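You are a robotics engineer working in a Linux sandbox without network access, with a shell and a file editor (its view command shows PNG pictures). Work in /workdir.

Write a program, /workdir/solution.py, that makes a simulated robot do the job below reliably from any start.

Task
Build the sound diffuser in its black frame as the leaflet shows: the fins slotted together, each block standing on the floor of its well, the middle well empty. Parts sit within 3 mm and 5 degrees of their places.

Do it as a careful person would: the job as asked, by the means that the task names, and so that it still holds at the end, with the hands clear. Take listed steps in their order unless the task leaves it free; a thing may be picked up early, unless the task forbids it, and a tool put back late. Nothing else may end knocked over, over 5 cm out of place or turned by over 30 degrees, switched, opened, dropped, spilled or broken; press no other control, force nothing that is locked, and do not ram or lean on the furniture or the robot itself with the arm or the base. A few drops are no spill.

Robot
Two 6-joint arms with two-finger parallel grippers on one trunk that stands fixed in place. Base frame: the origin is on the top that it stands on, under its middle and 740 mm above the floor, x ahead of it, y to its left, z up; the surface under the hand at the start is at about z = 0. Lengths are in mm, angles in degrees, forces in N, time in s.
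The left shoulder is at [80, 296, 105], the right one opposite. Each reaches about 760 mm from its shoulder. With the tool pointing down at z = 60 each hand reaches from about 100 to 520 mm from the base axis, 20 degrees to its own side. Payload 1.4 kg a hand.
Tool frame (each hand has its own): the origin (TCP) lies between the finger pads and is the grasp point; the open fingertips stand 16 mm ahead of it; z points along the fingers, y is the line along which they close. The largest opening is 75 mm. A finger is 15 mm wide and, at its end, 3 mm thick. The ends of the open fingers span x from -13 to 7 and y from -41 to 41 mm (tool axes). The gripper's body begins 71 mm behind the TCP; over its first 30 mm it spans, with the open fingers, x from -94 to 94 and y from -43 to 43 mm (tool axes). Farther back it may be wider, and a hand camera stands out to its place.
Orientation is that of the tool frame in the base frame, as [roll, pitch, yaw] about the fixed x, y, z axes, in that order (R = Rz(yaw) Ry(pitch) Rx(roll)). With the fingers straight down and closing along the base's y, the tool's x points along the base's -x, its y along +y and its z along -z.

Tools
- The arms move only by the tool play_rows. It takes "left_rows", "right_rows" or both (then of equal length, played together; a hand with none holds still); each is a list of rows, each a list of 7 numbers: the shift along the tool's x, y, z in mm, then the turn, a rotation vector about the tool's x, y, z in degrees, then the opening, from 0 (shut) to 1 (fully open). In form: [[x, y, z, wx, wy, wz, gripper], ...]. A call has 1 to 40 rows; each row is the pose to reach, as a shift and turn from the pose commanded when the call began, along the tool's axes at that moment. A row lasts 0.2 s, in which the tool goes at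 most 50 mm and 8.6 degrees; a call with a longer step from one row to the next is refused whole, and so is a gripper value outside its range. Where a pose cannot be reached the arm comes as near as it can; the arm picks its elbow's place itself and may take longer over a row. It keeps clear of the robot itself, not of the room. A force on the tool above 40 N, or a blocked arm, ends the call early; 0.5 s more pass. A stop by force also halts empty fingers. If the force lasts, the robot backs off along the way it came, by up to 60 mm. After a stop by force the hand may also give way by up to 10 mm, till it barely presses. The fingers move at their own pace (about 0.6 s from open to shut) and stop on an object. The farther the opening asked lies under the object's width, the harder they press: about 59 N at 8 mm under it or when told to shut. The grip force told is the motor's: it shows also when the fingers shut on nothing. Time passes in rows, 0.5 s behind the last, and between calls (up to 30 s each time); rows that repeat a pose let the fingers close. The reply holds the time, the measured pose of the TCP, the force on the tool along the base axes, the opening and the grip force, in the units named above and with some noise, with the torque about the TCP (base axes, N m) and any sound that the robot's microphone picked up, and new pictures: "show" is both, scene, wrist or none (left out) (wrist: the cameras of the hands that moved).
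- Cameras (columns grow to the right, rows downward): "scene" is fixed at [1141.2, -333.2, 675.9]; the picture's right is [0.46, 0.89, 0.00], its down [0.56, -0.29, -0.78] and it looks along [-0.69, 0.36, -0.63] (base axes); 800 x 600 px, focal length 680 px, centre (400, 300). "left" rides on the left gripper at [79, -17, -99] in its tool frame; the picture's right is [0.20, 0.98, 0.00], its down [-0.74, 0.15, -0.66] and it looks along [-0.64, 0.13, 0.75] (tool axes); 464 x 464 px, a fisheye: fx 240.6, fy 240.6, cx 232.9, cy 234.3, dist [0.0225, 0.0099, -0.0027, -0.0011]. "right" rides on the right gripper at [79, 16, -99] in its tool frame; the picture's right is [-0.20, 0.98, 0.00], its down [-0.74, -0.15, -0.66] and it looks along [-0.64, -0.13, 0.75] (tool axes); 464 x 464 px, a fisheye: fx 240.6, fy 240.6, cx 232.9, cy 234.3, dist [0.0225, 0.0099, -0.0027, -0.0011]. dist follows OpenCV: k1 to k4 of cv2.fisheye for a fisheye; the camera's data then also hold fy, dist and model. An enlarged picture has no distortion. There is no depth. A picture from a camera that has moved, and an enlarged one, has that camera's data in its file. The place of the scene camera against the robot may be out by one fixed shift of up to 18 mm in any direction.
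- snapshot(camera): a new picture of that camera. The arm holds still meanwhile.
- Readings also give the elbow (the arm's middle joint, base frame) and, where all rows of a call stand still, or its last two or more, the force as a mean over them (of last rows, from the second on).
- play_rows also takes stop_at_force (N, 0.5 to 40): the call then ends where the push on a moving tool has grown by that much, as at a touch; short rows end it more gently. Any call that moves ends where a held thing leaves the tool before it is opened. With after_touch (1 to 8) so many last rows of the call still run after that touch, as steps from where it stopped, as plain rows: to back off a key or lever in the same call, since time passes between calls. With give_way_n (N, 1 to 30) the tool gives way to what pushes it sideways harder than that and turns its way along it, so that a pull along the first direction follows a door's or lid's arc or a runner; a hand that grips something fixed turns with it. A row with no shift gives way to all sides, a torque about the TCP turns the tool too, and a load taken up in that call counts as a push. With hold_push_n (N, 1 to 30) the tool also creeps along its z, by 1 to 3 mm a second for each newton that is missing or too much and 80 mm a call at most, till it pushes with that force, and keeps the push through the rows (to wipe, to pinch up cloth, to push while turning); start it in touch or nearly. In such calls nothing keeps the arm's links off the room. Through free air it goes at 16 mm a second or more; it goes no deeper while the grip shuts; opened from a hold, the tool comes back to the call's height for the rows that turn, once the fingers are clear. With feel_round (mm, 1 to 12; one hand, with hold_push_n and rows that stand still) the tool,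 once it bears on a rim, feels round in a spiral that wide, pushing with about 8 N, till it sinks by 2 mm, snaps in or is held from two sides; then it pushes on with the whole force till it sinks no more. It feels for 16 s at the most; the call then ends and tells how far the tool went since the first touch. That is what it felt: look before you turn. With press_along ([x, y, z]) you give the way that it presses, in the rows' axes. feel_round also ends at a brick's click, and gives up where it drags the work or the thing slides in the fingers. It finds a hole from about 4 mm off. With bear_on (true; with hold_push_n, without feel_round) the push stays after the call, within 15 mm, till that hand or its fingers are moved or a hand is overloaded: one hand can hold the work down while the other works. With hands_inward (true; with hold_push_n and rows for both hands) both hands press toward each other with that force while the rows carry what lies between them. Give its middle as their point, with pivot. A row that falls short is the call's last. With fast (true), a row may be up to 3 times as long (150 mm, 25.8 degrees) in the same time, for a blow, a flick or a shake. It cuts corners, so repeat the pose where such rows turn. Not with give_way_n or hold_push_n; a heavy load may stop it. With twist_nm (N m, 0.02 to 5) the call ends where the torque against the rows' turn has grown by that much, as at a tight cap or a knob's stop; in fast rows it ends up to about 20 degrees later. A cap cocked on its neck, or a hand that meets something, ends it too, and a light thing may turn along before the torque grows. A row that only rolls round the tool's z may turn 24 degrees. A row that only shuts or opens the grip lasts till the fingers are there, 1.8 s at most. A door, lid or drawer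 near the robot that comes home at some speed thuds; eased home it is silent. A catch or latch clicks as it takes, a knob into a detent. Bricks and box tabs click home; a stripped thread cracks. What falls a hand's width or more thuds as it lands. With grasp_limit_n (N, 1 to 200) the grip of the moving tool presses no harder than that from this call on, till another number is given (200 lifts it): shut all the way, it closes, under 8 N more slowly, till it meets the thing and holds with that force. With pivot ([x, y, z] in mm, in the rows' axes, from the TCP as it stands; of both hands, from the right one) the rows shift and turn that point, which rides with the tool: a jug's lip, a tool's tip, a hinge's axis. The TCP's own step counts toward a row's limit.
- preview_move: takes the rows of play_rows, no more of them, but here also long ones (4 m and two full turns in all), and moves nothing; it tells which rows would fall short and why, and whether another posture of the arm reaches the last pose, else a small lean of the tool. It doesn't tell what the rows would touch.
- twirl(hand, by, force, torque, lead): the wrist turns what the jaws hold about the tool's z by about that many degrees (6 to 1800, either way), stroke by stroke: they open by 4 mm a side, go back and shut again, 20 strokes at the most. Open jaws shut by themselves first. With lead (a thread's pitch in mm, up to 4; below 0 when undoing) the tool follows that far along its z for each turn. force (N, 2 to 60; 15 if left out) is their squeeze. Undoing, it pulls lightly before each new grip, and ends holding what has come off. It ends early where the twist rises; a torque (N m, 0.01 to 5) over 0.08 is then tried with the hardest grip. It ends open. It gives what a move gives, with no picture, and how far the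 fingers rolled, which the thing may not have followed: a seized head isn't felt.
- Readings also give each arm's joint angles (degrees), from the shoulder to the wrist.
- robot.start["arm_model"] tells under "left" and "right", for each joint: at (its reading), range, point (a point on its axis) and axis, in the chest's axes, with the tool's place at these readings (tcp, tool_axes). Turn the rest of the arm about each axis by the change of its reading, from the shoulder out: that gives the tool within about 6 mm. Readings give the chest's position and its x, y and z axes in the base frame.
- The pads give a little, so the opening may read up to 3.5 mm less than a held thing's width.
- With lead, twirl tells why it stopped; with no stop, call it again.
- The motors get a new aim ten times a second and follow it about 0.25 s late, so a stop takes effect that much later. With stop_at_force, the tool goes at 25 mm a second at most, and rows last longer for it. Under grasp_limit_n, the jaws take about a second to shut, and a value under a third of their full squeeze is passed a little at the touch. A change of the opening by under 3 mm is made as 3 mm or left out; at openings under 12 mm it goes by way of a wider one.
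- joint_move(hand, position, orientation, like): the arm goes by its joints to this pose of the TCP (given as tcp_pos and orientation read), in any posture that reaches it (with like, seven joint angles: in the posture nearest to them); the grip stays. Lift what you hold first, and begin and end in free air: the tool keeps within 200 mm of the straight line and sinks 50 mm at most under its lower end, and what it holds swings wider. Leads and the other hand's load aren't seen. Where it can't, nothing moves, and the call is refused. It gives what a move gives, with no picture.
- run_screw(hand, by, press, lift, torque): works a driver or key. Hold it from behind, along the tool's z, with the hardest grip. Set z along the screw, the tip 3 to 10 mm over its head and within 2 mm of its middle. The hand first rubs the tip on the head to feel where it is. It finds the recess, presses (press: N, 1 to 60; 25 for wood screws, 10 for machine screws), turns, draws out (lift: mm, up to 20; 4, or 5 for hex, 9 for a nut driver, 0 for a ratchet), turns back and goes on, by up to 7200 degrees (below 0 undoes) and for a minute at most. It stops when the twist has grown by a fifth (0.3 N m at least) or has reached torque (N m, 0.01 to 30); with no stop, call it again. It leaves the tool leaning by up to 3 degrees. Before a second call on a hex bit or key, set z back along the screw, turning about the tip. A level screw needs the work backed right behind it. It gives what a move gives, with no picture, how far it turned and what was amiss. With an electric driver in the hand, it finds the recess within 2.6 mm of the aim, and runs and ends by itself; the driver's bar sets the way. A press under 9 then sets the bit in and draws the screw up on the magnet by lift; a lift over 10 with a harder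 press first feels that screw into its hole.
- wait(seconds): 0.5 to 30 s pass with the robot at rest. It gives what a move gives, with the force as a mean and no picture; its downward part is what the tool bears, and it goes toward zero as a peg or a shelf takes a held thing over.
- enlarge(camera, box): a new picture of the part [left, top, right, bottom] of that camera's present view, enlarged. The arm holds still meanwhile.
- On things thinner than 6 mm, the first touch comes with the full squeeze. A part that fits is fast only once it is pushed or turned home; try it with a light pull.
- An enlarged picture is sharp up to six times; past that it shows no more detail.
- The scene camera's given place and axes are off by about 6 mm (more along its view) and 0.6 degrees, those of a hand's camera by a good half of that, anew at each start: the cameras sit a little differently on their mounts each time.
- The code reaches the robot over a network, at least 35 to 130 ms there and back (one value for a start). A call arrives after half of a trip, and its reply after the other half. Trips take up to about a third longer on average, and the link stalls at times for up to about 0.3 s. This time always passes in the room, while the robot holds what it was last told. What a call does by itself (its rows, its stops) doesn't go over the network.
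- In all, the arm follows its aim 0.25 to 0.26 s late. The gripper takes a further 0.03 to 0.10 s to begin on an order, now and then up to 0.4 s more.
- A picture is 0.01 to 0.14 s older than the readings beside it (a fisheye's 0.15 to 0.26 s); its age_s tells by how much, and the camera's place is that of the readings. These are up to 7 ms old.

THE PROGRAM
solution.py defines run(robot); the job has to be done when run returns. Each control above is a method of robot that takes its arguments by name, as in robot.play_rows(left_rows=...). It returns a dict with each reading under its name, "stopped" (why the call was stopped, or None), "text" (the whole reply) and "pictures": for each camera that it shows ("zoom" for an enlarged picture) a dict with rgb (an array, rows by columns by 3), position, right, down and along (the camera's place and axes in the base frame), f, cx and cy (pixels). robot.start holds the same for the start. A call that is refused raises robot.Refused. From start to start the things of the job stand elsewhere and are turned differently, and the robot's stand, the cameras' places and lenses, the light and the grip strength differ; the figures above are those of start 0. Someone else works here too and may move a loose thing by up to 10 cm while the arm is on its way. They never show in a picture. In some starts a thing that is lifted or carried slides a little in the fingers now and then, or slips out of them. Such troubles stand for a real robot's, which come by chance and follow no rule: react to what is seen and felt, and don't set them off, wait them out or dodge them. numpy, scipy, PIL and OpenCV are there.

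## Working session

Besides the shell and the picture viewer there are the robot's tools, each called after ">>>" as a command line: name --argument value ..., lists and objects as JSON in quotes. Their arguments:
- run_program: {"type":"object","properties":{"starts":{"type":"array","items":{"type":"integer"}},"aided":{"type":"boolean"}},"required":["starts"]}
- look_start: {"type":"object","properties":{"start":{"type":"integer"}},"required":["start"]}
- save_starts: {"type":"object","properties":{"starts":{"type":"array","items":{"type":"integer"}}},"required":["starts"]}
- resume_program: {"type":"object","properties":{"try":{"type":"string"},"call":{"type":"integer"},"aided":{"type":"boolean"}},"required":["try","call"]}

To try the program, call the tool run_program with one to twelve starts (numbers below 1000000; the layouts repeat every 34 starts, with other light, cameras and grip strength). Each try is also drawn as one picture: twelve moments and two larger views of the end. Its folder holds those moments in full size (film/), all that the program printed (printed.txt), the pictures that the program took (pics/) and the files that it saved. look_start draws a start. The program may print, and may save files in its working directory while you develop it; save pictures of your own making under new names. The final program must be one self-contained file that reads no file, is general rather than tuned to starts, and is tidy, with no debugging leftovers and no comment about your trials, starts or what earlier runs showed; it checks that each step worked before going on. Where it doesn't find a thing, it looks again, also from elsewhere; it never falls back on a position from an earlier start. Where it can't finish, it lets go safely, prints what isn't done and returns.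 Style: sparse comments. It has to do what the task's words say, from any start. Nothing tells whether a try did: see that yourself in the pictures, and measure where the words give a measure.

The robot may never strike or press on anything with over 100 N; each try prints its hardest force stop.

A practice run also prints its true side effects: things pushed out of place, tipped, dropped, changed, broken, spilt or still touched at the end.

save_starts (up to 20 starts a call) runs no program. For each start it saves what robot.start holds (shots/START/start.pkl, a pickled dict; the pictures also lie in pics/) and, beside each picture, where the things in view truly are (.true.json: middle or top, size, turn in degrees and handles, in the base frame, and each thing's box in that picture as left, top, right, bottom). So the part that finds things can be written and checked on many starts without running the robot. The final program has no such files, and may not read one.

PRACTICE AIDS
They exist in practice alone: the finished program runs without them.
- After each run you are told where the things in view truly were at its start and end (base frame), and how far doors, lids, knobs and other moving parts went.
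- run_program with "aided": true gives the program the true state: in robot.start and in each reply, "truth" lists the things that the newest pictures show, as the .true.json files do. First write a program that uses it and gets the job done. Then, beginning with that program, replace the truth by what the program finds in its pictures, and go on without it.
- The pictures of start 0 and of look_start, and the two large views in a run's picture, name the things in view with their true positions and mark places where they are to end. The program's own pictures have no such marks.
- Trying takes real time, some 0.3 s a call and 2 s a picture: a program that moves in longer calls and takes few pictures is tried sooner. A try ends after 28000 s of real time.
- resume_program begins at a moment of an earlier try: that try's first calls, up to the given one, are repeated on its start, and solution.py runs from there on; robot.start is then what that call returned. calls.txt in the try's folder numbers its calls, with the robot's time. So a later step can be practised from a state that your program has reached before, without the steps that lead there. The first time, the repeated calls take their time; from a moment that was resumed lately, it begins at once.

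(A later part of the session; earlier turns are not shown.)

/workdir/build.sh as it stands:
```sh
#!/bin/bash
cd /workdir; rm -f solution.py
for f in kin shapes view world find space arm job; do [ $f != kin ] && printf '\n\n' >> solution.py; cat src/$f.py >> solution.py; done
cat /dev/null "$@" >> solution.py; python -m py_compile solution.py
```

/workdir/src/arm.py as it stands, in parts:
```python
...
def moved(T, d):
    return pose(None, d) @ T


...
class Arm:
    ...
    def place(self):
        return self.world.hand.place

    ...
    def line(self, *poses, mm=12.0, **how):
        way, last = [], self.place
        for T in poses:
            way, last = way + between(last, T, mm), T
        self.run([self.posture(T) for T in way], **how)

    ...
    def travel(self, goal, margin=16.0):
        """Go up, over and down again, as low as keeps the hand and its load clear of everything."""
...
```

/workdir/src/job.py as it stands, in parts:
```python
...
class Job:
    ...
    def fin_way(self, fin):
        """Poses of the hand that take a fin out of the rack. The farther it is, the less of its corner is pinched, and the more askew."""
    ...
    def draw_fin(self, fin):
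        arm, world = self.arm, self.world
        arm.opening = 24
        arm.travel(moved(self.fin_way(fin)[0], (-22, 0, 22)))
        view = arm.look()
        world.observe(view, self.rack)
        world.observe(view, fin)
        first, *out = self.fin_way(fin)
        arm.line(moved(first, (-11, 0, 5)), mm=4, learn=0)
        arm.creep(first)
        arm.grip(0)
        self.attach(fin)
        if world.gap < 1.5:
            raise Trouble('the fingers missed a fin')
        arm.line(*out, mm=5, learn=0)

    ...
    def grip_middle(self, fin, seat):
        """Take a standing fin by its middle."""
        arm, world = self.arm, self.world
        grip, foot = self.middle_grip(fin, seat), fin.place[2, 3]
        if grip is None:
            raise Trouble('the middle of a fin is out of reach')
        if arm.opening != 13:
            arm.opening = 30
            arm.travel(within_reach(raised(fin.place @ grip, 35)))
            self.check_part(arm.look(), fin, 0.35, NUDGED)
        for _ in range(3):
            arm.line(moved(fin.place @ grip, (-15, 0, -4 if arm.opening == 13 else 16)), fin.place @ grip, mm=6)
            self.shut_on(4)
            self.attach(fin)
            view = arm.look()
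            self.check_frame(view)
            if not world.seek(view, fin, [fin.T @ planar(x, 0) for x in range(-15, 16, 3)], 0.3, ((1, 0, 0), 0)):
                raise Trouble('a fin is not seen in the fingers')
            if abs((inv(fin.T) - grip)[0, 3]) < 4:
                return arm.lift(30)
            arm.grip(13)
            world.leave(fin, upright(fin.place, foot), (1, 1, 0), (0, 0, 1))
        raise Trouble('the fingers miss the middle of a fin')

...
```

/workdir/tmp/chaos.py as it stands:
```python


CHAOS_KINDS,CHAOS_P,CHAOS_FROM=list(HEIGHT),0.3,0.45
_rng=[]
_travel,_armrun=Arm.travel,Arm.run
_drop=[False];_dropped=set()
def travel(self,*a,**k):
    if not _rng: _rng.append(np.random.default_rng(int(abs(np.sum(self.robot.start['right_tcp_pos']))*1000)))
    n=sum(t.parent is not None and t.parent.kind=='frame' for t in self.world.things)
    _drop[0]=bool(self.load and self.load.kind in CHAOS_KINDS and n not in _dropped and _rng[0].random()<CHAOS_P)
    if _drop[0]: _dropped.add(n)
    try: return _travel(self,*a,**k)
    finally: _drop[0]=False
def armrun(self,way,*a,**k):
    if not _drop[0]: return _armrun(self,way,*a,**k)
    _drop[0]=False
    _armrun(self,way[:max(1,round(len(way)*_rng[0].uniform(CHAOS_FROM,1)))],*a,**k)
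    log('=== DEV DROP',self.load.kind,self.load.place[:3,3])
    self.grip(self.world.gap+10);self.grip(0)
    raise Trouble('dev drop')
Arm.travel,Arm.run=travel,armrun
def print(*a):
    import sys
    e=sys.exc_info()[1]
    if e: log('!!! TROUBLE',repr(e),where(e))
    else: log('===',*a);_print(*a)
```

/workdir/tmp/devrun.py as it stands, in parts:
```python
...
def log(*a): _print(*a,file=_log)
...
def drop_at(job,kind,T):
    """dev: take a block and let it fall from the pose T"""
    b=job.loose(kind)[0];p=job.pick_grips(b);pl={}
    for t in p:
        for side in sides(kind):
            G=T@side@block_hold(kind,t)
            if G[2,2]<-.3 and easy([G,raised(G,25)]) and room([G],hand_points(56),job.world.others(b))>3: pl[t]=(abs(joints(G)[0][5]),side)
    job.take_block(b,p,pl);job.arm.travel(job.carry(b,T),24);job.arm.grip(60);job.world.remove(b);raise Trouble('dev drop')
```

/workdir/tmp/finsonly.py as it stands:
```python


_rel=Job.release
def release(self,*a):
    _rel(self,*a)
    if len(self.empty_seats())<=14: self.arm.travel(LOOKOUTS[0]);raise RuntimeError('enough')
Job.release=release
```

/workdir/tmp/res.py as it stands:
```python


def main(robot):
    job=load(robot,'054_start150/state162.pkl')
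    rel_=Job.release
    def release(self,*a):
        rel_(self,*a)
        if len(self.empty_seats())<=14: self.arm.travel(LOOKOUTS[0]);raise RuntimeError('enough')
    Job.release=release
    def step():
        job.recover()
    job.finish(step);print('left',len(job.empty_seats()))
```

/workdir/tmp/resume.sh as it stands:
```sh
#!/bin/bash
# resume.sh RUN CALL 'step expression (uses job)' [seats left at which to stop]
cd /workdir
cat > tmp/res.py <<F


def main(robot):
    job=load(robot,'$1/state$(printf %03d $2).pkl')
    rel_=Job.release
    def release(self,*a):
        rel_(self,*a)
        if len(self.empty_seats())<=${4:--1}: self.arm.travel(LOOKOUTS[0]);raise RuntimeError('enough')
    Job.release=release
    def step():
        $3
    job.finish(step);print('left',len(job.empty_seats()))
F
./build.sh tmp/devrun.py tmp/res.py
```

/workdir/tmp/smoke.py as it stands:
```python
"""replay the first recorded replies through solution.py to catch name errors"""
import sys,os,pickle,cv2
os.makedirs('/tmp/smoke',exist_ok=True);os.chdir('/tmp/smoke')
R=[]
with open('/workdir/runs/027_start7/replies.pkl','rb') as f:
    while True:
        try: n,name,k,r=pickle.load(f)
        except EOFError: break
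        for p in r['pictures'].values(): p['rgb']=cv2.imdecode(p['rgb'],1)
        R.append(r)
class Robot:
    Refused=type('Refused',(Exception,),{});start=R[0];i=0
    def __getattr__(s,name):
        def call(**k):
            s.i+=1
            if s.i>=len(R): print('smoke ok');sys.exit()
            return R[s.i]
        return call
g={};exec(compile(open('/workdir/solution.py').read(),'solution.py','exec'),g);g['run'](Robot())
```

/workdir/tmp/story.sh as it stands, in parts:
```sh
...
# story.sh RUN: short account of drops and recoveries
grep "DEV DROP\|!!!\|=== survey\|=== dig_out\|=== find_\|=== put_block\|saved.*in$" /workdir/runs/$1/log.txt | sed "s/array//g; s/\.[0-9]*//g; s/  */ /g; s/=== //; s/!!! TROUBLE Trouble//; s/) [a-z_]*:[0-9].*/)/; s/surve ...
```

```bash
cd /workdir; cat > tmp/fl.sh <<'E'
#!/bin/bash
# fl.sh RUN FROM TO: fin-related log
grep -v "^     \(fit\|seek\) \(maple\|bamboo\|padauk\|hand\|rack\|frame\)\|fit walnut q0.00\|seek walnut\|joint_move" /workdir/runs/$1/log.txt | awk -v a="$2" -v b="$3" '/^#[0-9]/{n=substr($1,2)+0} n>=a&&n<=b' | sed 's/array//; s/  */ /g; s/play_rows //' | cut -c1-170
E
chmod +x tmp/fl.sh; tmp/fl.sh 057_start150 181 235
```

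```text
#181 look at [ 481.66 -353.44 169.29]
 seek short False 17 from [ 468.85 -343.79 0. ] to [ 468.85 -343.79 0. ] [ 0. 0. -8.19]
=== find_tumbled short
#182 t336 11 F [-12.5 -1.6 -4.5] gap 74.5 0.1 
#183 look at [ 650.52 -140.49 154.41]
 seek short True 53 44 from [716.94 -65.36 21.96] to [720.82 -72.97 19.69] [90.2 -1.94 -1.05]
#184 t340 12 F [-1.2 -1.1 -1.2] gap 74.5 0.1 
#185 look at [642.68 -98.61 152.91]
 fit short q0.56 n65 [ 1.23 -0.27 -0.23] [-0.82 0.28 -0.2 ]
=== fill_grooves short [20.5 0. 18. ]
=== right_fin ('short', ([721.32, -73.27, 19.61]))
=== shift_block ('walnut', ([217.8 , 111.78, 0. ]))
#186 t347 22 F [3.3 4.1 2.6] gap 57.5 0.0 
#187 look at [220.84 105.1 138.81]
 fit walnut q0.78 n94 [-1.59 1.61 1.78] [ 0. 0.41 -0.01]
 fit walnut? q0.77 n94 [-1.59 1.65 1.74] [-0.02 0.4 -0.02]
#188 t350 6 F [0.2 0. 1.8] gap 57.5 0.1 
 line to [218.32 105.9 98.55] miss [ 0.07 -0.13 0.96] [ 0.02 -0.06 0.16]
#189 t351 1 F [-1.3 -1.1 0.9] gap 35.4 52.2 
#190 t352 2 F [-0.4 -3. -5.3] gap 35.4 52.5 
 line to [218.12 106.5 123.83] miss [-2.22 -3.61 -6.45] [-1.21 0.66 0.04]
=== put_block ('walnut', ([213.28, 106.56, 18.48])) [520. 0. 0.]
#191 t358 27 F [6. 5. 2.4] gap 35.4 52.3 
#192 look at [514.06 -3.43 117.06]
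 fit walnut q0.80 n109 [0.38 1.09 0.13] [0.51 0.22 0.03]
 fit walnut? q0.81 n110 [0.43 1.08 0.14] [0.51 0.19 0.02]
#193 t361 5 F [10.1 5.4 2.6] gap 35.4 52.5 
 line to [514.27 -3.43 96.7 ] miss [-1.32 -0.45 2.66] [ 0.1 0.07 -0.16]
#194 t362 1 F [ 0.3 -0.5 0. ] gap 52.4 0.1 
#195 t363 3 F [-2.7 -1.6 -0.6] gap 52.4 0.0 
 line to [512.71 -4.04 133.89] miss [-0.99 -0.45 0.64] [ 0.16 -0.29 -0.06]
#196 t367 14 F [6.9 3.8 1.3] gap 52.4 0.2 
#197 look at [665.13 -86.97 57.95]
 fit short q0.61 n68 [ 0.92 0.13 -0.38] [ 0.1 0.66 -0.04]
 fit short? q0.61 n68 [ 1.66 -0.03 -0.61] [ 0.08 0.58 -0.11]
#198 t369 5 F [7.4 2.9 0.9] gap 52.4 0.1 
 line to [662.76 -88.16 39.03] miss [-0.35 -0.64 -1.48] [-0.23 0.06 -0.16]
#199 t371 7 F [8.3 3.5 0.3] gap 52.4 0.0 
 line to [662.76 -88.16 24.03] miss [-1.03 -0.02 -3.86] [-0.05 0.37 0.05]
 crept miss [-1.03 -0.02 -3.86] [-0.05 0.37 0.05] stretch 14.9
#200 t372 1 F [8. 3.6 0.7] gap 33.2 52.9 
#201 t373 3 F [-11. -5. -1.4] gap 33.2 53.5 
 line to [661.67 -88.03 49.99] miss [-2. -0.58 -1.55] [-0.05 0.2 -0.01]
#202 t381 32 F [-0.1 0. 3.4] gap 33.2 52.9 
#203 look at [503.58 -58.91 144.68]
 fit walnut q0.72 n117 [0.56 3.73 2.11] [-0.1 -0.09 -0.05]
 fit walnut? q0.72 n117 [0.59 3.83 2.03] [-0.18 -0.06 -0.06]
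 fit short q0.61 n42 [ 0.54 -0.45 0.05] [0.19 0.33 0.57]
 fit short? q0.61 n42 [ 0.43 -0.66 0.03] [0.19 0.35 0.59]
#204 t384 6 F [ 0.2 -1. 3.1] gap 33.2 52.9 
 line to [501.55 -54.23 119.04] miss [-0.63 -0.27 2.27] [ 0.13 -0.47 0.03]
#205 t384 1 F [ 0.6 -0.5 2.4] gap 52.1 0.1 
#206 t386 7 F [ 3.4 1.3 -1.8] gap 52.1 0.1 
 line to [474.45 -70.06 120.47] miss [-0.09 -0.58 0.37] [-0.03 0.01 0.06]
=== draw_fin ('short', ([517.8 , 1.83, 104. ]))
#207 t393 30 F [7.3 2.8 2.6] gap 24.0 0.0 
#208 look at [481.68 -45.97 152.79]
 fit short q0.58 n64 [-0.19 -0.13 0.07] [-0.05 0.14 -0.29]
#209 t396 6 F [-0.1 1.3 1.7] gap 24.0 0.0 
 line to [493.44 -47.05 134.75] miss [-1.4 0.91 1.82] [ 0.32 -0.01 -0.17]
#210 t398 7 F [-5.4 -0.5 -1.4] gap 24.0 0.1 
 line to [504.44 -47.05 129.75] miss [-1.47 -0.46 -0.15] [-0.02 0.03 0. ]
 crept miss [-1.47 -0.46 -0.15] [-0.02 0.03 0. ] stretch 76.5
#211 t399 1 F [-4.8 -0.3 -1.2] gap 0.0 39.4 
!!! TROUBLE Trouble('the fingers missed a fin') work:1727 g:1864 fill_grooves:1682 g:1864 draw_fin:1561
=== saved 211 trouble
#213 t400 1 F [-4.3 -1.2 -1.1] gap 0.0 39.5 
#214 t401 1 F [-2.2 0. -1.7] gap 24.0 0.0 
#215 t402 5 F [-0.9 0.5 -0.6] gap 24.0 0.1 
 line to [503.37 -47.41 200. ] miss [-0.57 0.03 -0.5 ] [ 0.08 -0.16 0.1 ]
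#217 t409 26 F [ 4.3 -0.1 3.5] gap 24.0 0.1 
#218 look at [ 327.86 -188.74 272.51]
#219 t415 7 F [-3. -2.6 -5.9] gap 24.0 0.0 
#220 look at [306.97 -40.06 322.63]
 fit walnut q0.55 n43 [ 1.83 -0.36 -2.58] [ 0.2 -0.07 0.23]
#221 t420 9 F [-10. -0.8 -6.3] gap 24.0 0.1 
#222 look at [520.36 -88.73 249.44]
 fit walnut q0.53 n50 [ 0.67 -0.91 -0.26] [ 0.11 -0.04 0.3 ]
=== survey missing ['short'] not upright [] frame [ 467.79 -212.84]
=== saved 222 survey
=== find_seated short
#223 t424 12 F [2.6 0.8 0.8] gap 74.5 0.0 
#224 look at [ 454.87 -229.14 249.16]
#225 t429 15 F [6.7 2. 4.2] gap 74.5 0.1 
#226 look at [ 457.45 -225.35 247.79]
 seek short False 9 14 9 from [20.5 0. 18. ] to [20.5 0. 18. ] [ 0. 0. 90.]
=== find_fin short
#227 t433 11 F [-1. -0.6 -0.4] gap 74.5 0.0 
#228 look at [645.89 -52.57 134.29]
 seek short False 4 6 6 3 2 3 3 2 7 16 21 22 16 18 19 20 16 15 16 14 16 12 14 13 9 12 14 15 16 16 18 18 18 16 15 13 9 9 8 8 10 10 8 7 9 10 8 8 from [-90. -95. 5.] to [-90
#229 t438 14 F [ 7.5 -0.9 4. ] gap 74.5 0.0 
#230 look at [ 483.91 -354.48 167.9 ]
 seek short False 17 from [ 468.48 -343.76 0. ] to [ 468.48 -343.76 0. ] [ 0. 0. -8.22]
=== find_tumbled short
#231 t444 12 F [-6.9 -3.7 -5.6] gap 74.5 0.0 
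#232 look at [451.76 -66.69 250.8 ]
 seek short True 57 50 from [523.84 0.84 105.65] to [523.78 1.89 105.14] [75.64 56.79 58. ]
#233 t448 12 F [2.8 1.1 1.3] gap 74.5 0.1 
#234 look at [457.26 -72.25 248.6 ]
 fit short q0.60 n94 [-2.43 -1.28 2.74] [-0.36 0.68 -0.1 ]
=== fill_grooves short [20.5 0. 18. ]
=== right_fin ('short', ([522.23, 0.56, 106.96]))
=== shift_block ('walnut', ([517.81, -0.22, 0. ]))
=== shift_block ('walnut', ([353.98, 142.94, 0. ]))
=== shift_block ('walnut', ([114.91, 54.65, 0. ]))
=== shift_block ('walnut', ([290.18, 161.34, 0. ]))
!!! TROUBLE Trouble('a place is out of reach') g:1864 fill_grooves:1680 g:1864 right_fin:1604 choose:1026
=== saved 234 trouble
```

```bash
cd /workdir; python - <<'E'
p='src/job.py';s=open(p).read()
s=s.replace("""        arm.travel(moved(self.fin_way(fin)[0], (-22, 0, 22)))
""","""        arm.travel(moved(self.fin_way(fin)[0], fin.place[:3, :3] @ (-22, 0, 22)))
""")
s=s.replace("""        arm.line(moved(first, (-11, 0, 5)), mm=4, learn=0)
""","""        arm.line(moved(first, fin.place[:3, :3] @ (-11, 0, 5)), mm=4, learn=0)
""")
s=s.replace("""arm.line(moved(fin.place @ grip, (-15, 0, -4 if arm.opening == 13 else 16)), fin.place @ grip, mm=6)""","""arm.line(fin.place @ moved(grip, (-15, 0, -4 if arm.opening == 13 else 16)), fin.place @ grip, mm=6)""")
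open(p,'w').write(s)
E
tmp/resume.sh 054_start150 162 'job.recover()' 16; echo ok
```

```text
ok
```

>>> resume_program --try "054_start150" --call 162 --aided true

```text
start 150: the program ran to its end; ended at 443 s after 69 calls; force stops 0; side effects: none; picture: runs/058_start150/film.png
truly, at the start (base frame, mm): diffuser frame middle [495.0, -33.0, 18.0], turned 2.0 degrees; long fin middle [760.0, 37.0, 22.0], turned 0.0 degrees; long fin middle [760.0, 75.0, 22.0], turned 0.0 degrees; short fin middle [760.0, -115.0, 22.0], turned 0.0 degrees; short fin middle [760.0, -77.0, 22.0], turned 0.0 degrees; short fin middle [760.0, -39.0, 22.0], turned 0.0 degrees; short fin middle [760.0, -1.0, 22.0], turned 0.0 degrees; maple diffuser block middle [399.0, -239.0, 25.0], turned -7.0 degrees; maple diffuser block middle [365.0, -159.0, 25.0], turned 25.0 degrees; maple diffuser block middle [297.0, -107.0, 25.0], turned 8.0 degrees; maple diffuser block middle [333.0, -39.0, 25.0], turned 5.0 degrees; bamboo diffuser block middle [258.0, -52.0, 34.0], turned 4.0 degrees; bamboo diffuser block middle [289.0, -170.0, 34.0], turned -34.0 degrees; bamboo diffuser block middle [109.0, -133.0, 34.0], turned 29.0 degrees; padauk diffuser block middle [338.0, 24.0, 43.0], turned -7.0 degrees; padauk diffuser block middle [252.0, 39.0, 43.0], turned -1.0 degrees
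truly, at the end (base frame, mm): diffuser frame middle [484.0, -213.0, 18.0], turned -12.0 degrees; long fin middle [488.0, -193.0, 35.0], turned -12.0 degrees; long fin middle [480.0, -233.0, 35.0], turned -12.0 degrees; short fin middle [545.0, -226.0, 35.0], turned 78.0 degrees; short fin middle [505.0, -218.0, 35.0], turned 79.0 degrees; short fin middle [760.0, -39.0, 22.0], turned 0.0 degrees; short fin middle [760.0, -1.0, 22.0], turned 0.0 degrees; maple diffuser block middle [211.0, -135.0, 25.0], turned 51.0 degrees; maple diffuser block middle [165.0, -46.0, 25.0], turned 71.0 degrees; maple diffuser block middle [297.0, -107.0, 25.0], turned 8.0 degrees; maple diffuser block middle [333.0, -39.0, 25.0], turned 5.0 degrees; bamboo diffuser block middle [258.0, -52.0, 34.0], turned 4.0 degrees; bamboo diffuser block middle [289.0, -170.0, 34.0], turned -34.0 degrees; bamboo diffuser block middle [109.0, -133.0, 34.0], turned 29.0 degrees; padauk diffuser block middle [338.0, 24.0, 43.0], turned -7.0 degrees; padauk diffuser block middle [252.0, 39.0, 43.0], turned -1.0 degrees
231 END
```

```bash
cd /workdir; ls runs/051_start189 | grep state | tr '\n' ' '; tmp/resume.sh 051_start189 23 'job.recover()' 18; echo ok
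```

```text
state009.pkl state023.pkl state034.pkl state078.pkl state088.pkl state096.pkl state106.pkl state114.pkl state124.pkl state132.pkl state142.pkl state150.pkl state160.pkl state168.pkl state178.pkl state186.pkl state196.pkl ok
```

>>> resume_program --try "051_start189" --call 23 --aided true

```text
start 189: the program ran to its end; ended at 186 s after 72 calls; force stops 0; side effects: none; picture: runs/059_start189/film.png
truly, at the start (base frame, mm): diffuser frame middle [504.0, -17.0, 18.0], turned 11.0 degrees; long fin middle [760.0, 37.0, 22.0], turned 0.0 degrees; long fin middle [760.0, 75.0, 22.0], turned 0.0 degrees; short fin middle [760.0, -115.0, 22.0], turned 0.0 degrees; short fin middle [760.0, -77.0, 22.0], turned 0.0 degrees; short fin middle [760.0, -39.0, 22.0], turned 0.0 degrees; short fin middle [760.0, -1.0, 22.0], turned 0.0 degrees; maple diffuser block middle [340.0, -141.0, 25.0], turned -12.0 degrees; maple diffuser block middle [254.0, -92.0, 25.0], turned 12.0 degrees; maple diffuser block middle [154.0, -85.0, 25.0], turned 37.0 degrees; maple diffuser block middle [338.0, -63.0, 25.0], turned 12.0 degrees; bamboo diffuser block middle [267.0, -164.0, 34.0], turned -10.0 degrees; bamboo diffuser block middle [272.0, -22.0, 34.0], turned -10.0 degrees; bamboo diffuser block middle [84.0, -72.0, 34.0], turned -23.0 degrees; padauk diffuser block middle [337.0, 14.0, 43.0], turned 3.0 degrees; padauk diffuser block middle [259.0, 38.0, 43.0], turned 7.0 degrees
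truly, at the end (base frame, mm): diffuser frame middle [484.0, -216.0, 18.0], turned -10.0 degrees; long fin middle [487.0, -196.0, 35.0], turned -10.0 degrees; long fin middle [480.0, -237.0, 35.0], turned -10.0 degrees; short fin middle [760.0, -115.0, 22.0], turned 0.0 degrees; short fin middle [760.0, -77.0, 22.0], turned 0.0 degrees; short fin middle [760.0, -39.0, 22.0], turned 0.0 degrees; short fin middle [760.0, -1.0, 22.0], turned 0.0 degrees; maple diffuser block middle [340.0, -141.0, 25.0], turned -12.0 degrees; maple diffuser block middle [254.0, -92.0, 25.0], turned 12.0 degrees; maple diffuser block middle [154.0, -85.0, 25.0], turned 37.0 degrees; maple diffuser block middle [338.0, -63.0, 25.0], turned 12.0 degrees; bamboo diffuser block middle [267.0, -164.0, 34.0], turned -10.0 degrees; bamboo diffuser block middle [272.0, -22.0, 34.0], turned -10.0 degrees; bamboo diffuser block middle [84.0, -72.0, 34.0], turned -23.0 degrees; padauk diffuser block middle [337.0, 14.0, 43.0], turned 3.0 degrees; padauk diffuser block middle [259.0, 38.0, 43.0], turned 7.0 degrees
95 END
```

```bash
cd /workdir; cp -r src tmp/src_planb1; sed "s/^CHAOS_KINDS,CHAOS_P,CHAOS_FROM=.*/CHAOS_KINDS,CHAOS_P,CHAOS_FROM=list(LENGTH),0.22,0.05/" tmp/chaos.py > tmp/chaosfin.py; ./build.sh tmp/devrun.py && python tmp/smoke.py && python tmp/mock.py 038_start121/state009.pkl | tail -3;  ./build.sh tmp/devrun.py tmp/chaosfin.py tmp/finsonly.py
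```

```text
smoke ok
038_start121/state009.pkl ok 253 639 cpu 16 [ 1. 13.]
```

>>> run_program --starts '[121,122,123,124,125,126,127,128]' --aided true

```text
start 121: the program ran to its end; ended at 475 s after 247 calls; force stops 0; side effects: none; picture: runs/060_start121/film.png
truly, at the start (base frame, mm): diffuser frame middle [504.0, -17.0, 18.0], turned 11.0 degrees; long fin middle [760.0, 37.0, 22.0], turned 0.0 degrees; long fin middle [760.0, 75.0, 22.0], turned 0.0 degrees; short fin middle [760.0, -115.0, 22.0], turned 0.0 degrees; short fin middle [760.0, -77.0, 22.0], turned 0.0 degrees; short fin middle [760.0, -39.0, 22.0], turned 0.0 degrees; short fin middle [760.0, -1.0, 22.0], turned 0.0 degrees; maple diffuser block middle [340.0, -141.0, 25.0], turned -12.0 degrees; maple diffuser block middle [254.0, -92.0, 25.0], turned 12.0 degrees; maple diffuser block middle [154.0, -85.0, 25.0], turned 37.0 degrees; maple diffuser block middle [338.0, -63.0, 25.0], turned 12.0 degrees; bamboo diffuser block middle [267.0, -164.0, 34.0], turned -10.0 degrees; bamboo diffuser block middle [272.0, -22.0, 34.0], turned -10.0 degrees; bamboo diffuser block middle [84.0, -72.0, 34.0], turned -23.0 degrees; padauk diffuser block middle [337.0, 14.0, 43.0], turned 3.0 degrees; padauk diffuser block middle [259.0, 38.0, 43.0], turned 7.0 degrees
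truly, at the end (base frame, mm): diffuser frame middle [481.0, -213.0, 18.0], turned -10.0 degrees; long fin middle [484.0, -193.0, 35.0], turned -9.0 degrees; long fin middle [478.0, -233.0, 35.0], turned -10.0 degrees; short fin middle [542.0, -223.0, 35.0], turned 80.0 degrees; short fin middle [501.0, -217.0, 35.0], turned 81.0 degrees; short fin middle [686.0, -178.0, 2.0], turned -7.0 degrees; short fin middle [461.0, -210.0, 35.0], turned 80.0 degrees; maple diffuser block middle [340.0, -141.0, 25.0], turned -12.0 degrees; maple diffuser block middle [254.0, -92.0, 25.0], turned 12.0 degrees; maple diffuser block middle [154.0, -85.0, 25.0], turned 37.0 degrees; maple diffuser block middle [338.0, -63.0, 25.0], turned 12.0 degrees; bamboo diffuser block middle [272.0, -22.0, 34.0], turned -10.0 degrees; bamboo diffuser block middle [84.0, -72.0, 34.0], turned -23.0 degrees; padauk diffuser block middle [337.0, 14.0, 43.0], turned 3.0 degrees; padauk diffuser block middle [259.0, 38.0, 43.0], turned 7.0 degrees; padauk diffuser block middle [193.0, 14.0, 43.0], turned 0.0 degrees
Not done. Parts still to be placed: 1 short, 4 maple, 3 bamboo, 3 padauk, 4 walnut

start 122: the program ran to its end; ended at 744 s after 380 calls; force stops 0; side effects: none; picture: runs/060_start122/film.png
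truly, at the start (base frame, mm): diffuser frame middle [502.0, -65.0, 18.0], turned -7.0 degrees; long fin middle [760.0, 37.0, 22.0], turned 0.0 degrees; long fin middle [760.0, 75.0, 22.0], turned 0.0 degrees; short fin middle [760.0, -115.0, 22.0], turned 0.0 degrees; short fin middle [760.0, -77.0, 22.0], turned 0.0 degrees; short fin middle [760.0, -39.0, 22.0], turned 0.0 degrees; short fin middle [760.0, -1.0, 22.0], turned 0.0 degrees; maple diffuser block middle [417.0, -214.0, 25.0], turned -2.0 degrees; maple diffuser block middle [276.0, -229.0, 25.0], turned -27.0 degrees; maple diffuser block middle [186.0, -147.0, 25.0], turned -15.0 degrees; maple diffuser block middle [325.0, -21.0, 25.0], turned 19.0 degrees; bamboo diffuser block middle [259.0, -51.0, 34.0], turned -4.0 degrees; bamboo diffuser block middle [188.0, -53.0, 34.0], turned 7.0 degrees; bamboo diffuser block middle [114.0, -121.0, 34.0], turned 26.0 degrees; padauk diffuser block middle [362.0, 61.0, 43.0], turned 8.0 degrees; padauk diffuser block middle [256.0, 51.0, 43.0], turned -19.0 degrees
truly, at the end (base frame, mm): diffuser frame middle [484.0, -218.0, 18.0], turned -11.0 degrees; long fin middle [488.0, -198.0, 35.0], turned -11.0 degrees; long fin middle [480.0, -238.0, 35.0], turned -11.0 degrees; short fin middle [544.0, -229.0, 35.0], turned -101.0 degrees; short fin middle [504.0, -222.0, 35.0], turned 79.0 degrees; short fin middle [464.0, -214.0, 35.0], turned 79.0 degrees; short fin middle [423.0, -206.0, 35.0], turned 79.0 degrees; maple diffuser block middle [316.0, -153.0, 25.0], turned 30.0 degrees; maple diffuser block middle [276.0, -229.0, 25.0], turned -27.0 degrees; maple diffuser block middle [186.0, -147.0, 25.0], turned -15.0 degrees; maple diffuser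 block middle [325.0, -21.0, 25.0], turned 19.0 degrees; bamboo diffuser block middle [259.0, -51.0, 34.0], turned -4.0 degrees; bamboo diffuser block middle [188.0, -53.0, 34.0], turned 7.0 degrees; bamboo diffuser block middle [114.0, -121.0, 34.0], turned 26.0 degrees; padauk diffuser block middle [362.0, 61.0, 43.0], turned 8.0 degrees; padauk diffuser block middle [256.0, 51.0, 43.0], turned -19.0 degrees

start 123: the program ran to its end; ended at 466 s after 240 calls; force stops 0; side effects: none; picture: runs/060_start123/film.png
truly, at the start (base frame, mm): diffuser frame middle [513.0, -79.0, 18.0], turned 7.0 degrees; long fin middle [760.0, 37.0, 22.0], turned 0.0 degrees; long fin middle [760.0, 75.0, 22.0], turned 0.0 degrees; short fin middle [760.0, -115.0, 22.0], turned 0.0 degrees; short fin middle [760.0, -77.0, 22.0], turned 0.0 degrees; short fin middle [760.0, -39.0, 22.0], turned 0.0 degrees; short fin middle [760.0, -1.0, 22.0], turned 0.0 degrees; maple diffuser block middle [459.0, -231.0, 25.0], turned -16.0 degrees; maple diffuser block middle [324.0, -180.0, 25.0], turned -10.0 degrees; maple diffuser block middle [310.0, -108.0, 25.0], turned 2.0 degrees; maple diffuser block middle [344.0, -52.0, 25.0], turned -1.0 degrees; bamboo diffuser block middle [263.0, -41.0, 34.0], turned 13.0 degrees; bamboo diffuser block middle [202.0, -56.0, 34.0], turned -6.0 degrees; bamboo diffuser block middle [115.0, -62.0, 34.0], turned -2.0 degrees; padauk diffuser block middle [328.0, 31.0, 43.0], turned -12.0 degrees; padauk diffuser block middle [308.0, 95.0, 43.0], turned -11.0 degrees
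truly, at the end (base frame, mm): diffuser frame middle [483.0, -219.0, 18.0], turned -11.0 degrees; long fin middle [487.0, -200.0, 35.0], turned -11.0 degrees; long fin middle [479.0, -239.0, 35.0], turned -11.0 degrees; short fin middle [487.0, -346.0, 17.0], turned -8.0 degrees; short fin middle [760.0, -77.0, 22.0], turned 0.0 degrees; short fin middle [760.0, -39.0, 22.0], turned 0.0 degrees; short fin middle [760.0, -1.0, 22.0], turned 0.0 degrees; maple diffuser block middle [221.0, -152.0, 25.0], turned 39.0 degrees; maple diffuser block middle [324.0, -180.0, 25.0], turned -10.0 degrees; maple diffuser block middle [310.0, -108.0, 25.0], turned 2.0 degrees; maple diffuser block middle [344.0, -52.0, 25.0], turned -1.0 degrees; bamboo diffuser block middle [263.0, -41.0, 34.0], turned 13.0 degrees; bamboo diffuser block middle [202.0, -56.0, 34.0], turned -6.0 degrees; bamboo diffuser block middle [115.0, -62.0, 34.0], turned -2.0 degrees; padauk diffuser block middle [328.0, 31.0, 43.0], turned -12.0 degrees; padauk diffuser block middle [308.0, 95.0, 43.0], turned -11.0 degrees
Not done. Parts still to be placed: 4 short, 4 maple, 3 bamboo, 3 padauk, 4 walnut

start 124: the program ran to its end; ended at 462 s after 228 calls; force stops 0; side effects: none; picture: runs/060_start124/film.png
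truly, at the start (base frame, mm): diffuser frame middle [503.0, -37.0, 18.0], turned 11.0 degrees; long fin middle [760.0, 37.0, 22.0], turned 0.0 degrees; long fin middle [760.0, 75.0, 22.0], turned 0.0 degrees; short fin middle [760.0, -115.0, 22.0], turned 0.0 degrees; short fin middle [760.0, -77.0, 22.0], turned 0.0 degrees; short fin middle [760.0, -39.0, 22.0], turned 0.0 degrees; short fin middle [760.0, -1.0, 22.0], turned 0.0 degrees; maple diffuser block middle [339.0, -171.0, 25.0], turned 7.0 degrees; maple diffuser block middle [250.0, -160.0, 25.0], turned -2.0 degrees; maple diffuser block middle [173.0, -121.0, 25.0], turned -30.0 degrees; maple diffuser block middle [315.0, -108.0, 25.0], turned 17.0 degrees; bamboo diffuser block middle [265.0, -50.0, 34.0], turned 9.0 degrees; bamboo diffuser block middle [184.0, -53.0, 34.0], turned -22.0 degrees; bamboo diffuser block middle [96.0, -23.0, 34.0], turned 23.0 degrees; padauk diffuser block middle [324.0, 48.0, 43.0], turned -3.0 degrees; padauk diffuser block middle [256.0, 27.0, 43.0], turned 9.0 degrees
truly, at the end (base frame, mm): diffuser frame middle [483.0, -214.0, 18.0], turned -10.0 degrees; long fin middle [487.0, -193.0, 35.0], turned -10.0 degrees; long fin middle [480.0, -234.0, 35.0], turned -10.0 degrees; short fin middle [544.0, -224.0, 35.0], turned 80.0 degrees; short fin middle [504.0, -217.0, 35.0], turned 80.0 degrees; short fin middle [463.0, -210.0, 35.0], turned 80.0 degrees; short fin middle [423.0, -203.0, 35.0], turned 80.0 degrees; maple diffuser block middle [339.0, -171.0, 25.0], turned 7.0 degrees; maple diffuser block middle [250.0, -160.0, 25.0], turned -2.0 degrees; maple diffuser block middle [173.0, -121.0, 25.0], turned -30.0 degrees; maple diffuser block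 middle [315.0, -108.0, 25.0], turned 17.0 degrees; bamboo diffuser block middle [265.0, -50.0, 34.0], turned 9.0 degrees; bamboo diffuser block middle [184.0, -53.0, 34.0], turned -22.0 degrees; bamboo diffuser block middle [96.0, -23.0, 34.0], turned 23.0 degrees; padauk diffuser block middle [324.0, 48.0, 43.0], turned -3.0 degrees; padauk diffuser block middle [256.0, 27.0, 43.0], turned 9.0 degrees

start 125: the program ran to its end; ended at 1195 s after 565 calls; force stops 0; side effects: none; picture: runs/060_start125/film.png
truly, at the start (base frame, mm): diffuser frame middle [497.0, -11.0, 18.0], turned 1.0 degrees; long fin middle [760.0, 37.0, 22.0], turned 0.0 degrees; long fin middle [760.0, 75.0, 22.0], turned 0.0 degrees; short fin middle [760.0, -115.0, 22.0], turned 0.0 degrees; short fin middle [760.0, -77.0, 22.0], turned 0.0 degrees; short fin middle [760.0, -39.0, 22.0], turned 0.0 degrees; short fin middle [760.0, -1.0, 22.0], turned 0.0 degrees; maple diffuser block middle [334.0, -209.0, 25.0], turned 8.0 degrees; maple diffuser block middle [393.0, -204.0, 25.0], turned 26.0 degrees; maple diffuser block middle [250.0, -159.0, 25.0], turned 15.0 degrees; maple diffuser block middle [335.0, -113.0, 25.0], turned 0.0 degrees; bamboo diffuser block middle [395.0, -126.0, 34.0], turned 22.0 degrees; bamboo diffuser block middle [209.0, -37.0, 34.0], turned -20.0 degrees; bamboo diffuser block middle [91.0, -40.0, 34.0], turned 22.0 degrees; padauk diffuser block middle [283.0, -48.0, 43.0], turned 106.0 degrees; padauk diffuser block middle [241.0, 61.0, 43.0], turned 2.0 degrees
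truly, at the end (base frame, mm): diffuser frame middle [482.0, -213.0, 18.0], turned -11.0 degrees; long fin middle [486.0, -193.0, 35.0], turned -11.0 degrees; long fin middle [372.0, 118.0, 2.0], turned 14.0 degrees; short fin middle [422.0, -202.0, 35.0], turned 79.0 degrees; short fin middle [543.0, -224.0, 35.0], turned 79.0 degrees; short fin middle [502.0, -217.0, 35.0], turned 79.0 degrees; short fin middle [462.0, -209.0, 35.0], turned 79.0 degrees; maple diffuser block middle [310.0, -234.0, 25.0], turned 16.0 degrees; maple diffuser block middle [162.0, -113.0, 25.0], turned 64.0 degrees; maple diffuser block middle [250.0, -159.0, 25.0], turned 15.0 degrees; maple diffuser block middle [330.0, 61.0, 25.0], turned 55.0 degrees; bamboo diffuser block middle [645.0, -274.0, 34.0], turned -33.0 degrees; bamboo diffuser block middle [209.0, -37.0, 34.0], turned -20.0 degrees; bamboo diffuser block middle [91.0, -40.0, 34.0], turned 22.0 degrees; padauk diffuser block middle [297.0, -74.0, 43.0], turned 135.0 degrees; padauk diffuser block middle [241.0, 61.0, 43.0], turned 2.0 degrees

start 126: the program ran to its end; ended at 750 s after 364 calls; force stops 0; side effects: none; picture: runs/060_start126/film.png
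truly, at the start (base frame, mm): diffuser frame middle [501.0, -98.0, 18.0], turned 7.0 degrees; long fin middle [760.0, 37.0, 22.0], turned 0.0 degrees; long fin middle [760.0, 75.0, 22.0], turned 0.0 degrees; short fin middle [760.0, -115.0, 22.0], turned 0.0 degrees; short fin middle [760.0, -77.0, 22.0], turned 0.0 degrees; short fin middle [760.0, -39.0, 22.0], turned 0.0 degrees; short fin middle [760.0, -1.0, 22.0], turned 0.0 degrees; maple diffuser block middle [339.0, -171.0, 25.0], turned -22.0 degrees; maple diffuser block middle [265.0, -233.0, 25.0], turned -28.0 degrees; maple diffuser block middle [274.0, -121.0, 25.0], turned 38.0 degrees; maple diffuser block middle [336.0, -51.0, 25.0], turned 2.0 degrees; bamboo diffuser block middle [270.0, -44.0, 34.0], turned 16.0 degrees; bamboo diffuser block middle [195.0, -51.0, 34.0], turned -6.0 degrees; bamboo diffuser block middle [109.0, -35.0, 34.0], turned -11.0 degrees; padauk diffuser block middle [417.0, 73.0, 43.0], turned -22.0 degrees; padauk diffuser block middle [273.0, 24.0, 43.0], turned 0.0 degrees
truly, at the end (base frame, mm): diffuser frame middle [485.0, -214.0, 18.0], turned -11.0 degrees; long fin middle [488.0, -194.0, 35.0], turned -11.0 degrees; long fin middle [480.0, -234.0, 35.0], turned -11.0 degrees; short fin middle [424.0, -202.0, 35.0], turned 79.0 degrees; short fin middle [545.0, -226.0, 35.0], turned 79.0 degrees; short fin middle [505.0, -218.0, 35.0], turned 79.0 degrees; short fin middle [465.0, -210.0, 35.0], turned 79.0 degrees; maple diffuser block middle [339.0, -171.0, 25.0], turned -22.0 degrees; maple diffuser block middle [265.0, -233.0, 25.0], turned -28.0 degrees; maple diffuser block middle [274.0, -121.0, 25.0], turned 38.0 degrees; maple diffuser block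 middle [336.0, -51.0, 25.0], turned 2.0 degrees; bamboo diffuser block middle [270.0, -44.0, 34.0], turned 16.0 degrees; bamboo diffuser block middle [195.0, -51.0, 34.0], turned -6.0 degrees; bamboo diffuser block middle [109.0, -35.0, 34.0], turned -11.0 degrees; padauk diffuser block middle [417.0, 73.0, 43.0], turned -22.0 degrees; padauk diffuser block middle [273.0, 24.0, 43.0], turned 0.0 degrees

start 127: the program ran to its end; ended at 699 s after 342 calls; force stops 0; side effects: none; picture: runs/060_start127/film.png
truly, at the start (base frame, mm): diffuser frame middle [510.0, -97.0, 18.0], turned 21.0 degrees; long fin middle [760.0, 37.0, 22.0], turned 0.0 degrees; long fin middle [760.0, 75.0, 22.0], turned 0.0 degrees; short fin middle [760.0, -115.0, 22.0], turned 0.0 degrees; short fin middle [760.0, -77.0, 22.0], turned 0.0 degrees; short fin middle [760.0, -39.0, 22.0], turned 0.0 degrees; short fin middle [760.0, -1.0, 22.0], turned 0.0 degrees; maple diffuser block middle [313.0, -183.0, 25.0], turned 26.0 degrees; maple diffuser block middle [290.0, -109.0, 25.0], turned -7.0 degrees; maple diffuser block middle [207.0, -196.0, 25.0], turned 16.0 degrees; maple diffuser block middle [343.0, -54.0, 25.0], turned 9.0 degrees; bamboo diffuser block middle [272.0, -41.0, 34.0], turned -24.0 degrees; bamboo diffuser block middle [169.0, 42.0, 34.0], turned -12.0 degrees; bamboo diffuser block middle [189.0, -45.0, 34.0], turned 21.0 degrees; padauk diffuser block middle [336.0, 22.0, 43.0], turned 4.0 degrees; padauk diffuser block middle [254.0, 92.0, 43.0], turned 20.0 degrees
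truly, at the end (base frame, mm): diffuser frame middle [486.0, -216.0, 18.0], turned -10.0 degrees; long fin middle [490.0, -196.0, 35.0], turned -10.0 degrees; long fin middle [483.0, -237.0, 35.0], turned -10.0 degrees; short fin middle [547.0, -227.0, 35.0], turned 80.0 degrees; short fin middle [506.0, -220.0, 35.0], turned 80.0 degrees; short fin middle [466.0, -213.0, 35.0], turned 80.0 degrees; short fin middle [426.0, -206.0, 35.0], turned -100.0 degrees; maple diffuser block middle [313.0, -183.0, 25.0], turned 26.0 degrees; maple diffuser block middle [290.0, -109.0, 25.0], turned -7.0 degrees; maple diffuser block middle [207.0, -196.0, 25.0], turned 16.0 degrees; maple diffuser block middle [343.0, -54.0, 25.0], turned 9.0 degrees; bamboo diffuser block middle [272.0, -41.0, 34.0], turned -24.0 degrees; bamboo diffuser block middle [169.0, 42.0, 34.0], turned -12.0 degrees; bamboo diffuser block middle [189.0, -45.0, 34.0], turned 21.0 degrees; padauk diffuser block middle [336.0, 22.0, 43.0], turned 4.0 degrees; padauk diffuser block middle [254.0, 92.0, 43.0], turned 20.0 degrees

start 128: the program ran to its end; ended at 837 s after 429 calls; force stops 0; side effects: none; picture: runs/060_start128/film.png
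truly, at the start (base frame, mm): diffuser frame middle [511.0, -12.0, 18.0], turned -3.0 degrees; long fin middle [760.0, 37.0, 22.0], turned 0.0 degrees; long fin middle [760.0, 75.0, 22.0], turned 0.0 degrees; short fin middle [760.0, -115.0, 22.0], turned 0.0 degrees; short fin middle [760.0, -77.0, 22.0], turned 0.0 degrees; short fin middle [760.0, -39.0, 22.0], turned 0.0 degrees; short fin middle [760.0, -1.0, 22.0], turned 0.0 degrees; maple diffuser block middle [337.0, -122.0, 25.0], turned -34.0 degrees; maple diffuser block middle [250.0, -194.0, 25.0], turned 9.0 degrees; maple diffuser block middle [184.0, -157.0, 25.0], turned 25.0 degrees; maple diffuser block middle [429.0, -136.0, 25.0], turned -23.0 degrees; bamboo diffuser block middle [259.0, -40.0, 34.0], turned 13.0 degrees; bamboo diffuser block middle [179.0, -47.0, 34.0], turned 4.0 degrees; bamboo diffuser block middle [83.0, -136.0, 34.0], turned 13.0 degrees; padauk diffuser block middle [337.0, 47.0, 43.0], turned 17.0 degrees; padauk diffuser block middle [257.0, 28.0, 43.0], turned -13.0 degrees
truly, at the end (base frame, mm): diffuser frame middle [481.0, -210.0, 18.0], turned -10.0 degrees; long fin middle [484.0, -190.0, 35.0], turned -10.0 degrees; long fin middle [477.0, -230.0, 35.0], turned 170.0 degrees; short fin middle [541.0, -221.0, 35.0], turned 80.0 degrees; short fin middle [501.0, -214.0, 35.0], turned 80.0 degrees; short fin middle [465.0, -306.0, 2.0], turned -8.0 degrees; short fin middle [461.0, -207.0, 35.0], turned 80.0 degrees; maple diffuser block middle [337.0, -122.0, 25.0], turned -34.0 degrees; maple diffuser block middle [250.0, -194.0, 25.0], turned 9.0 degrees; maple diffuser block middle [184.0, -157.0, 25.0], turned 25.0 degrees; maple diffuser block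 middle [616.0, -293.0, 25.0], turned -89.0 degrees; bamboo diffuser block middle [259.0, -40.0, 34.0], turned 13.0 degrees; bamboo diffuser block middle [179.0, -47.0, 34.0], turned 4.0 degrees; bamboo diffuser block middle [83.0, -136.0, 34.0], turned 13.0 degrees; padauk diffuser block middle [337.0, 47.0, 43.0], turned 17.0 degrees; padauk diffuser block middle [257.0, 28.0, 43.0], turned -13.0 degrees
Not done. Parts still to be placed: 1 short, 4 maple, 3 bamboo, 3 padauk, 4 walnut
```

```bash
cd /workdir; for s in 121 122 123 124 125 126 127 128; do echo "--- $s"; grep "DEV DROP\|!!!\|=== right_fin\|=== survey\|saved.*in$" runs/060_start$s/log.txt | sed "s/array//g; s/\.[0-9]*//g; s/  */ /g; s/=== //; s/!!! TROUBLE Trouble//; s/) [a-z_]*:[0-9].*/)/; s/survey missing/S/; s/not upright/L/; s/ frame \[.*//; s/saved \([0-9]*\) in/ok\1/; s/('dev drop')//; s/DEV DROP/\nDROP/; s/'//g" | tr '\n' '~' | sed 's/~~/\n/g; s/~/ /g' | cut -c1-700; echo; done
```

```text
--- 121
S [] L [] ok41 ok65 ok89 ok113
DROP short [ 698 -163 82]
S [short] L [] ok171 right_fin (short, ([ 692, -164, 3 ])) (a lying fin is out of reach) S [] L [(short, ([ 693, -164 , 3]))] right_fin (short, ([ 693, -164 , 3])) (a lying fin is out of reach) S [] L [(short, ([ 693, -164 , 3]))] right_fin (short, ([ 693, -164 , 3])) (a lying fin is out of reach) S [] L [(short, ([ 693, -164, 3]))] right_fin (short, ([ 693, -164, 3])) (a lying fin is out of reach) S [] L [(short, ([ 693, -164 , 3]))] right_fin (short, ([ 693, -164 , 3])) (a lying fin is out of reach) S [] L [(short, ([ 693, -164, 3]))] right_fin (short, ([ 693, -164, 3])) (a lying fin is out of reach) S [] L [(short, ([ 693, -164, 3]))] right_fin (short, ([ 693, -164, 3])) (a lying fin is o

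--- 122
S [] L [] ok63
DROP long [ 502 -329 61]
S [long] L [] ok116
DROP short [ 526 -266 74]
S [short] L [] right_fin (short, ([ 520, -300, 34])) (stopped in row 2 (right hand): the held thing left the tool; the commanded pose is now the measured one) (stopped in row 1 (right hand): the held thing left the tool; the commanded pose is now the measured one) S [short] L [] right_fin (short, ([ 516, -301, 33])) ok241
DROP short [ 657 -222 89]
S [short] L [] right_fin (short, ([ 677, -214 , 2 ])) ok321 ok355 ok379 !!! END RuntimeError(enough) !!! TROUBLE RuntimeError(enough) 

--- 123
S [] L [] ok63 ok88 (the middle of a fin is out of reach) S [] L [] (the middle of a fin is out of reach) S [] L [] (the middle of a fin is out of reach) S [] L [] (the middle of a fin is out of reach) S [] L [] (the middle of a fin is out of reach) S [] L [] (the middle of a fin is out of reach) S [] L [] (the middle of a fin is out of reach) S [] L [] (the middle of a fin is out of reach) 

--- 124
S [] L [] ok41 ok65 ok89 ok113
DROP short [ 687 -162 85]
S [short] L [] ok170
DROP short [ 635 -222 92 ]
S [short] L [] ok227 !!! END RuntimeError(enough) !!! TROUBLE RuntimeError(enough) 

--- 125
S [] L [] ok90 ok115
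DROP short [ 529 -215 77]
S [short] L [] (the frame is not where it was) S [] L [(short, ([524, -63, 231]))] (a short part is not where it was) S [short] L [] right_fin (short, ([ 468, -219, 62])) (a short part is not where it was) S [short] L [] right_fin (short, ([561, 20, 2])) (a short part is not where it was) S [short] L [] right_fin (short, ([387, -22, 4])) (the fingers missed a fin) S [short] L [] ok403 ok428 ok452 (no short part is to be seen) S [short] L [] right_fin (short, ([ 481, -345, 3]))
DROP short [ 570 -235 141]
S [short] L [] right_fin (short, ([ 599, -219, 30])) ok564 !!! END RuntimeError(enough) !!! TROUBLE RuntimeError(enough) 

--- 126
S [] L [] ok41
DROP long [ 540 -297 153]
S [long] L [] right_fin (long, ([ 539, -368, 3])) ok114
DROP short [ 662 -220 84]
S [short] L [] ok171
DROP short [ 676 -182 88 ]
S [short, short] L [] ok231
DROP short [ 581 -279 90]
S [short, short] L [] right_fin (short, ([ 608, -359, 3])) ok293 (no short part is to be seen) S [short] L []
DROP short [ 468 -219 77]
S [short] L [] ok363 !!! END RuntimeError(enough) !!! TROUBLE RuntimeError(enough) 

--- 127
S [] L []
DROP long [ 483 -296 52]
S [long] L [] right_fin (long, ([ 481, -299, 3])) ok105 ok139 ok163
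DROP short [ 673 -190 86]
S [short] L [] ok223 ok252
DROP short [ 447 -290 67]
S [short] L [] right_fin (short, ([ 457 , -325, 2])) ok341 !!! END RuntimeError(enough) !!! TROUBLE RuntimeError(enough) 

--- 128
S [] L []
DROP long [717 -47 93]
S [long] L [] ok84 (a fin does not go in)
DROP long [ 453 -233 263]
S [long] L [] right_fin (long, ([ 411, -352, 3])) ok201 ok225
DROP short [ 480 -326 62]
S [short] L [] ok278
DROP short [ 474 -315 61]
S [short] L [] ok345 right_fin (short, ([ 458, -323, 3])) (a lying fin is out of reach) S [] L [(short, ([ 458, -323, 3 ])), (maple, ([ 593, -298, 18 ]))] right_fin (short, ([ 458, -323, 3 ])) (a lying fin is out of reach) S [] L [(short, ([ 458, -323, 3 ]))] right_fin (short, ([ 458, -323, 3 ])) (a lying fin is out of reach) S [] L [(short, ([ 458, -323, 3 ]))] right_fin (short, ([ 458, -323, 3 ])) (a lying fin is out of reach) S [] L [(short, ([ 458, -323, 3 ]))] right_fin (short, ([ 458, -323, 3 ])) (a lying fin is out of reach) S [] L [(short, ([ 458, -323, 3 ]))] right_fin (short, ([ 458, -323, 3 ])) (a lying fin is out of reach) S [] L [(short, ([ 458, -323, 3 ]))] right_fin (short, ([
```

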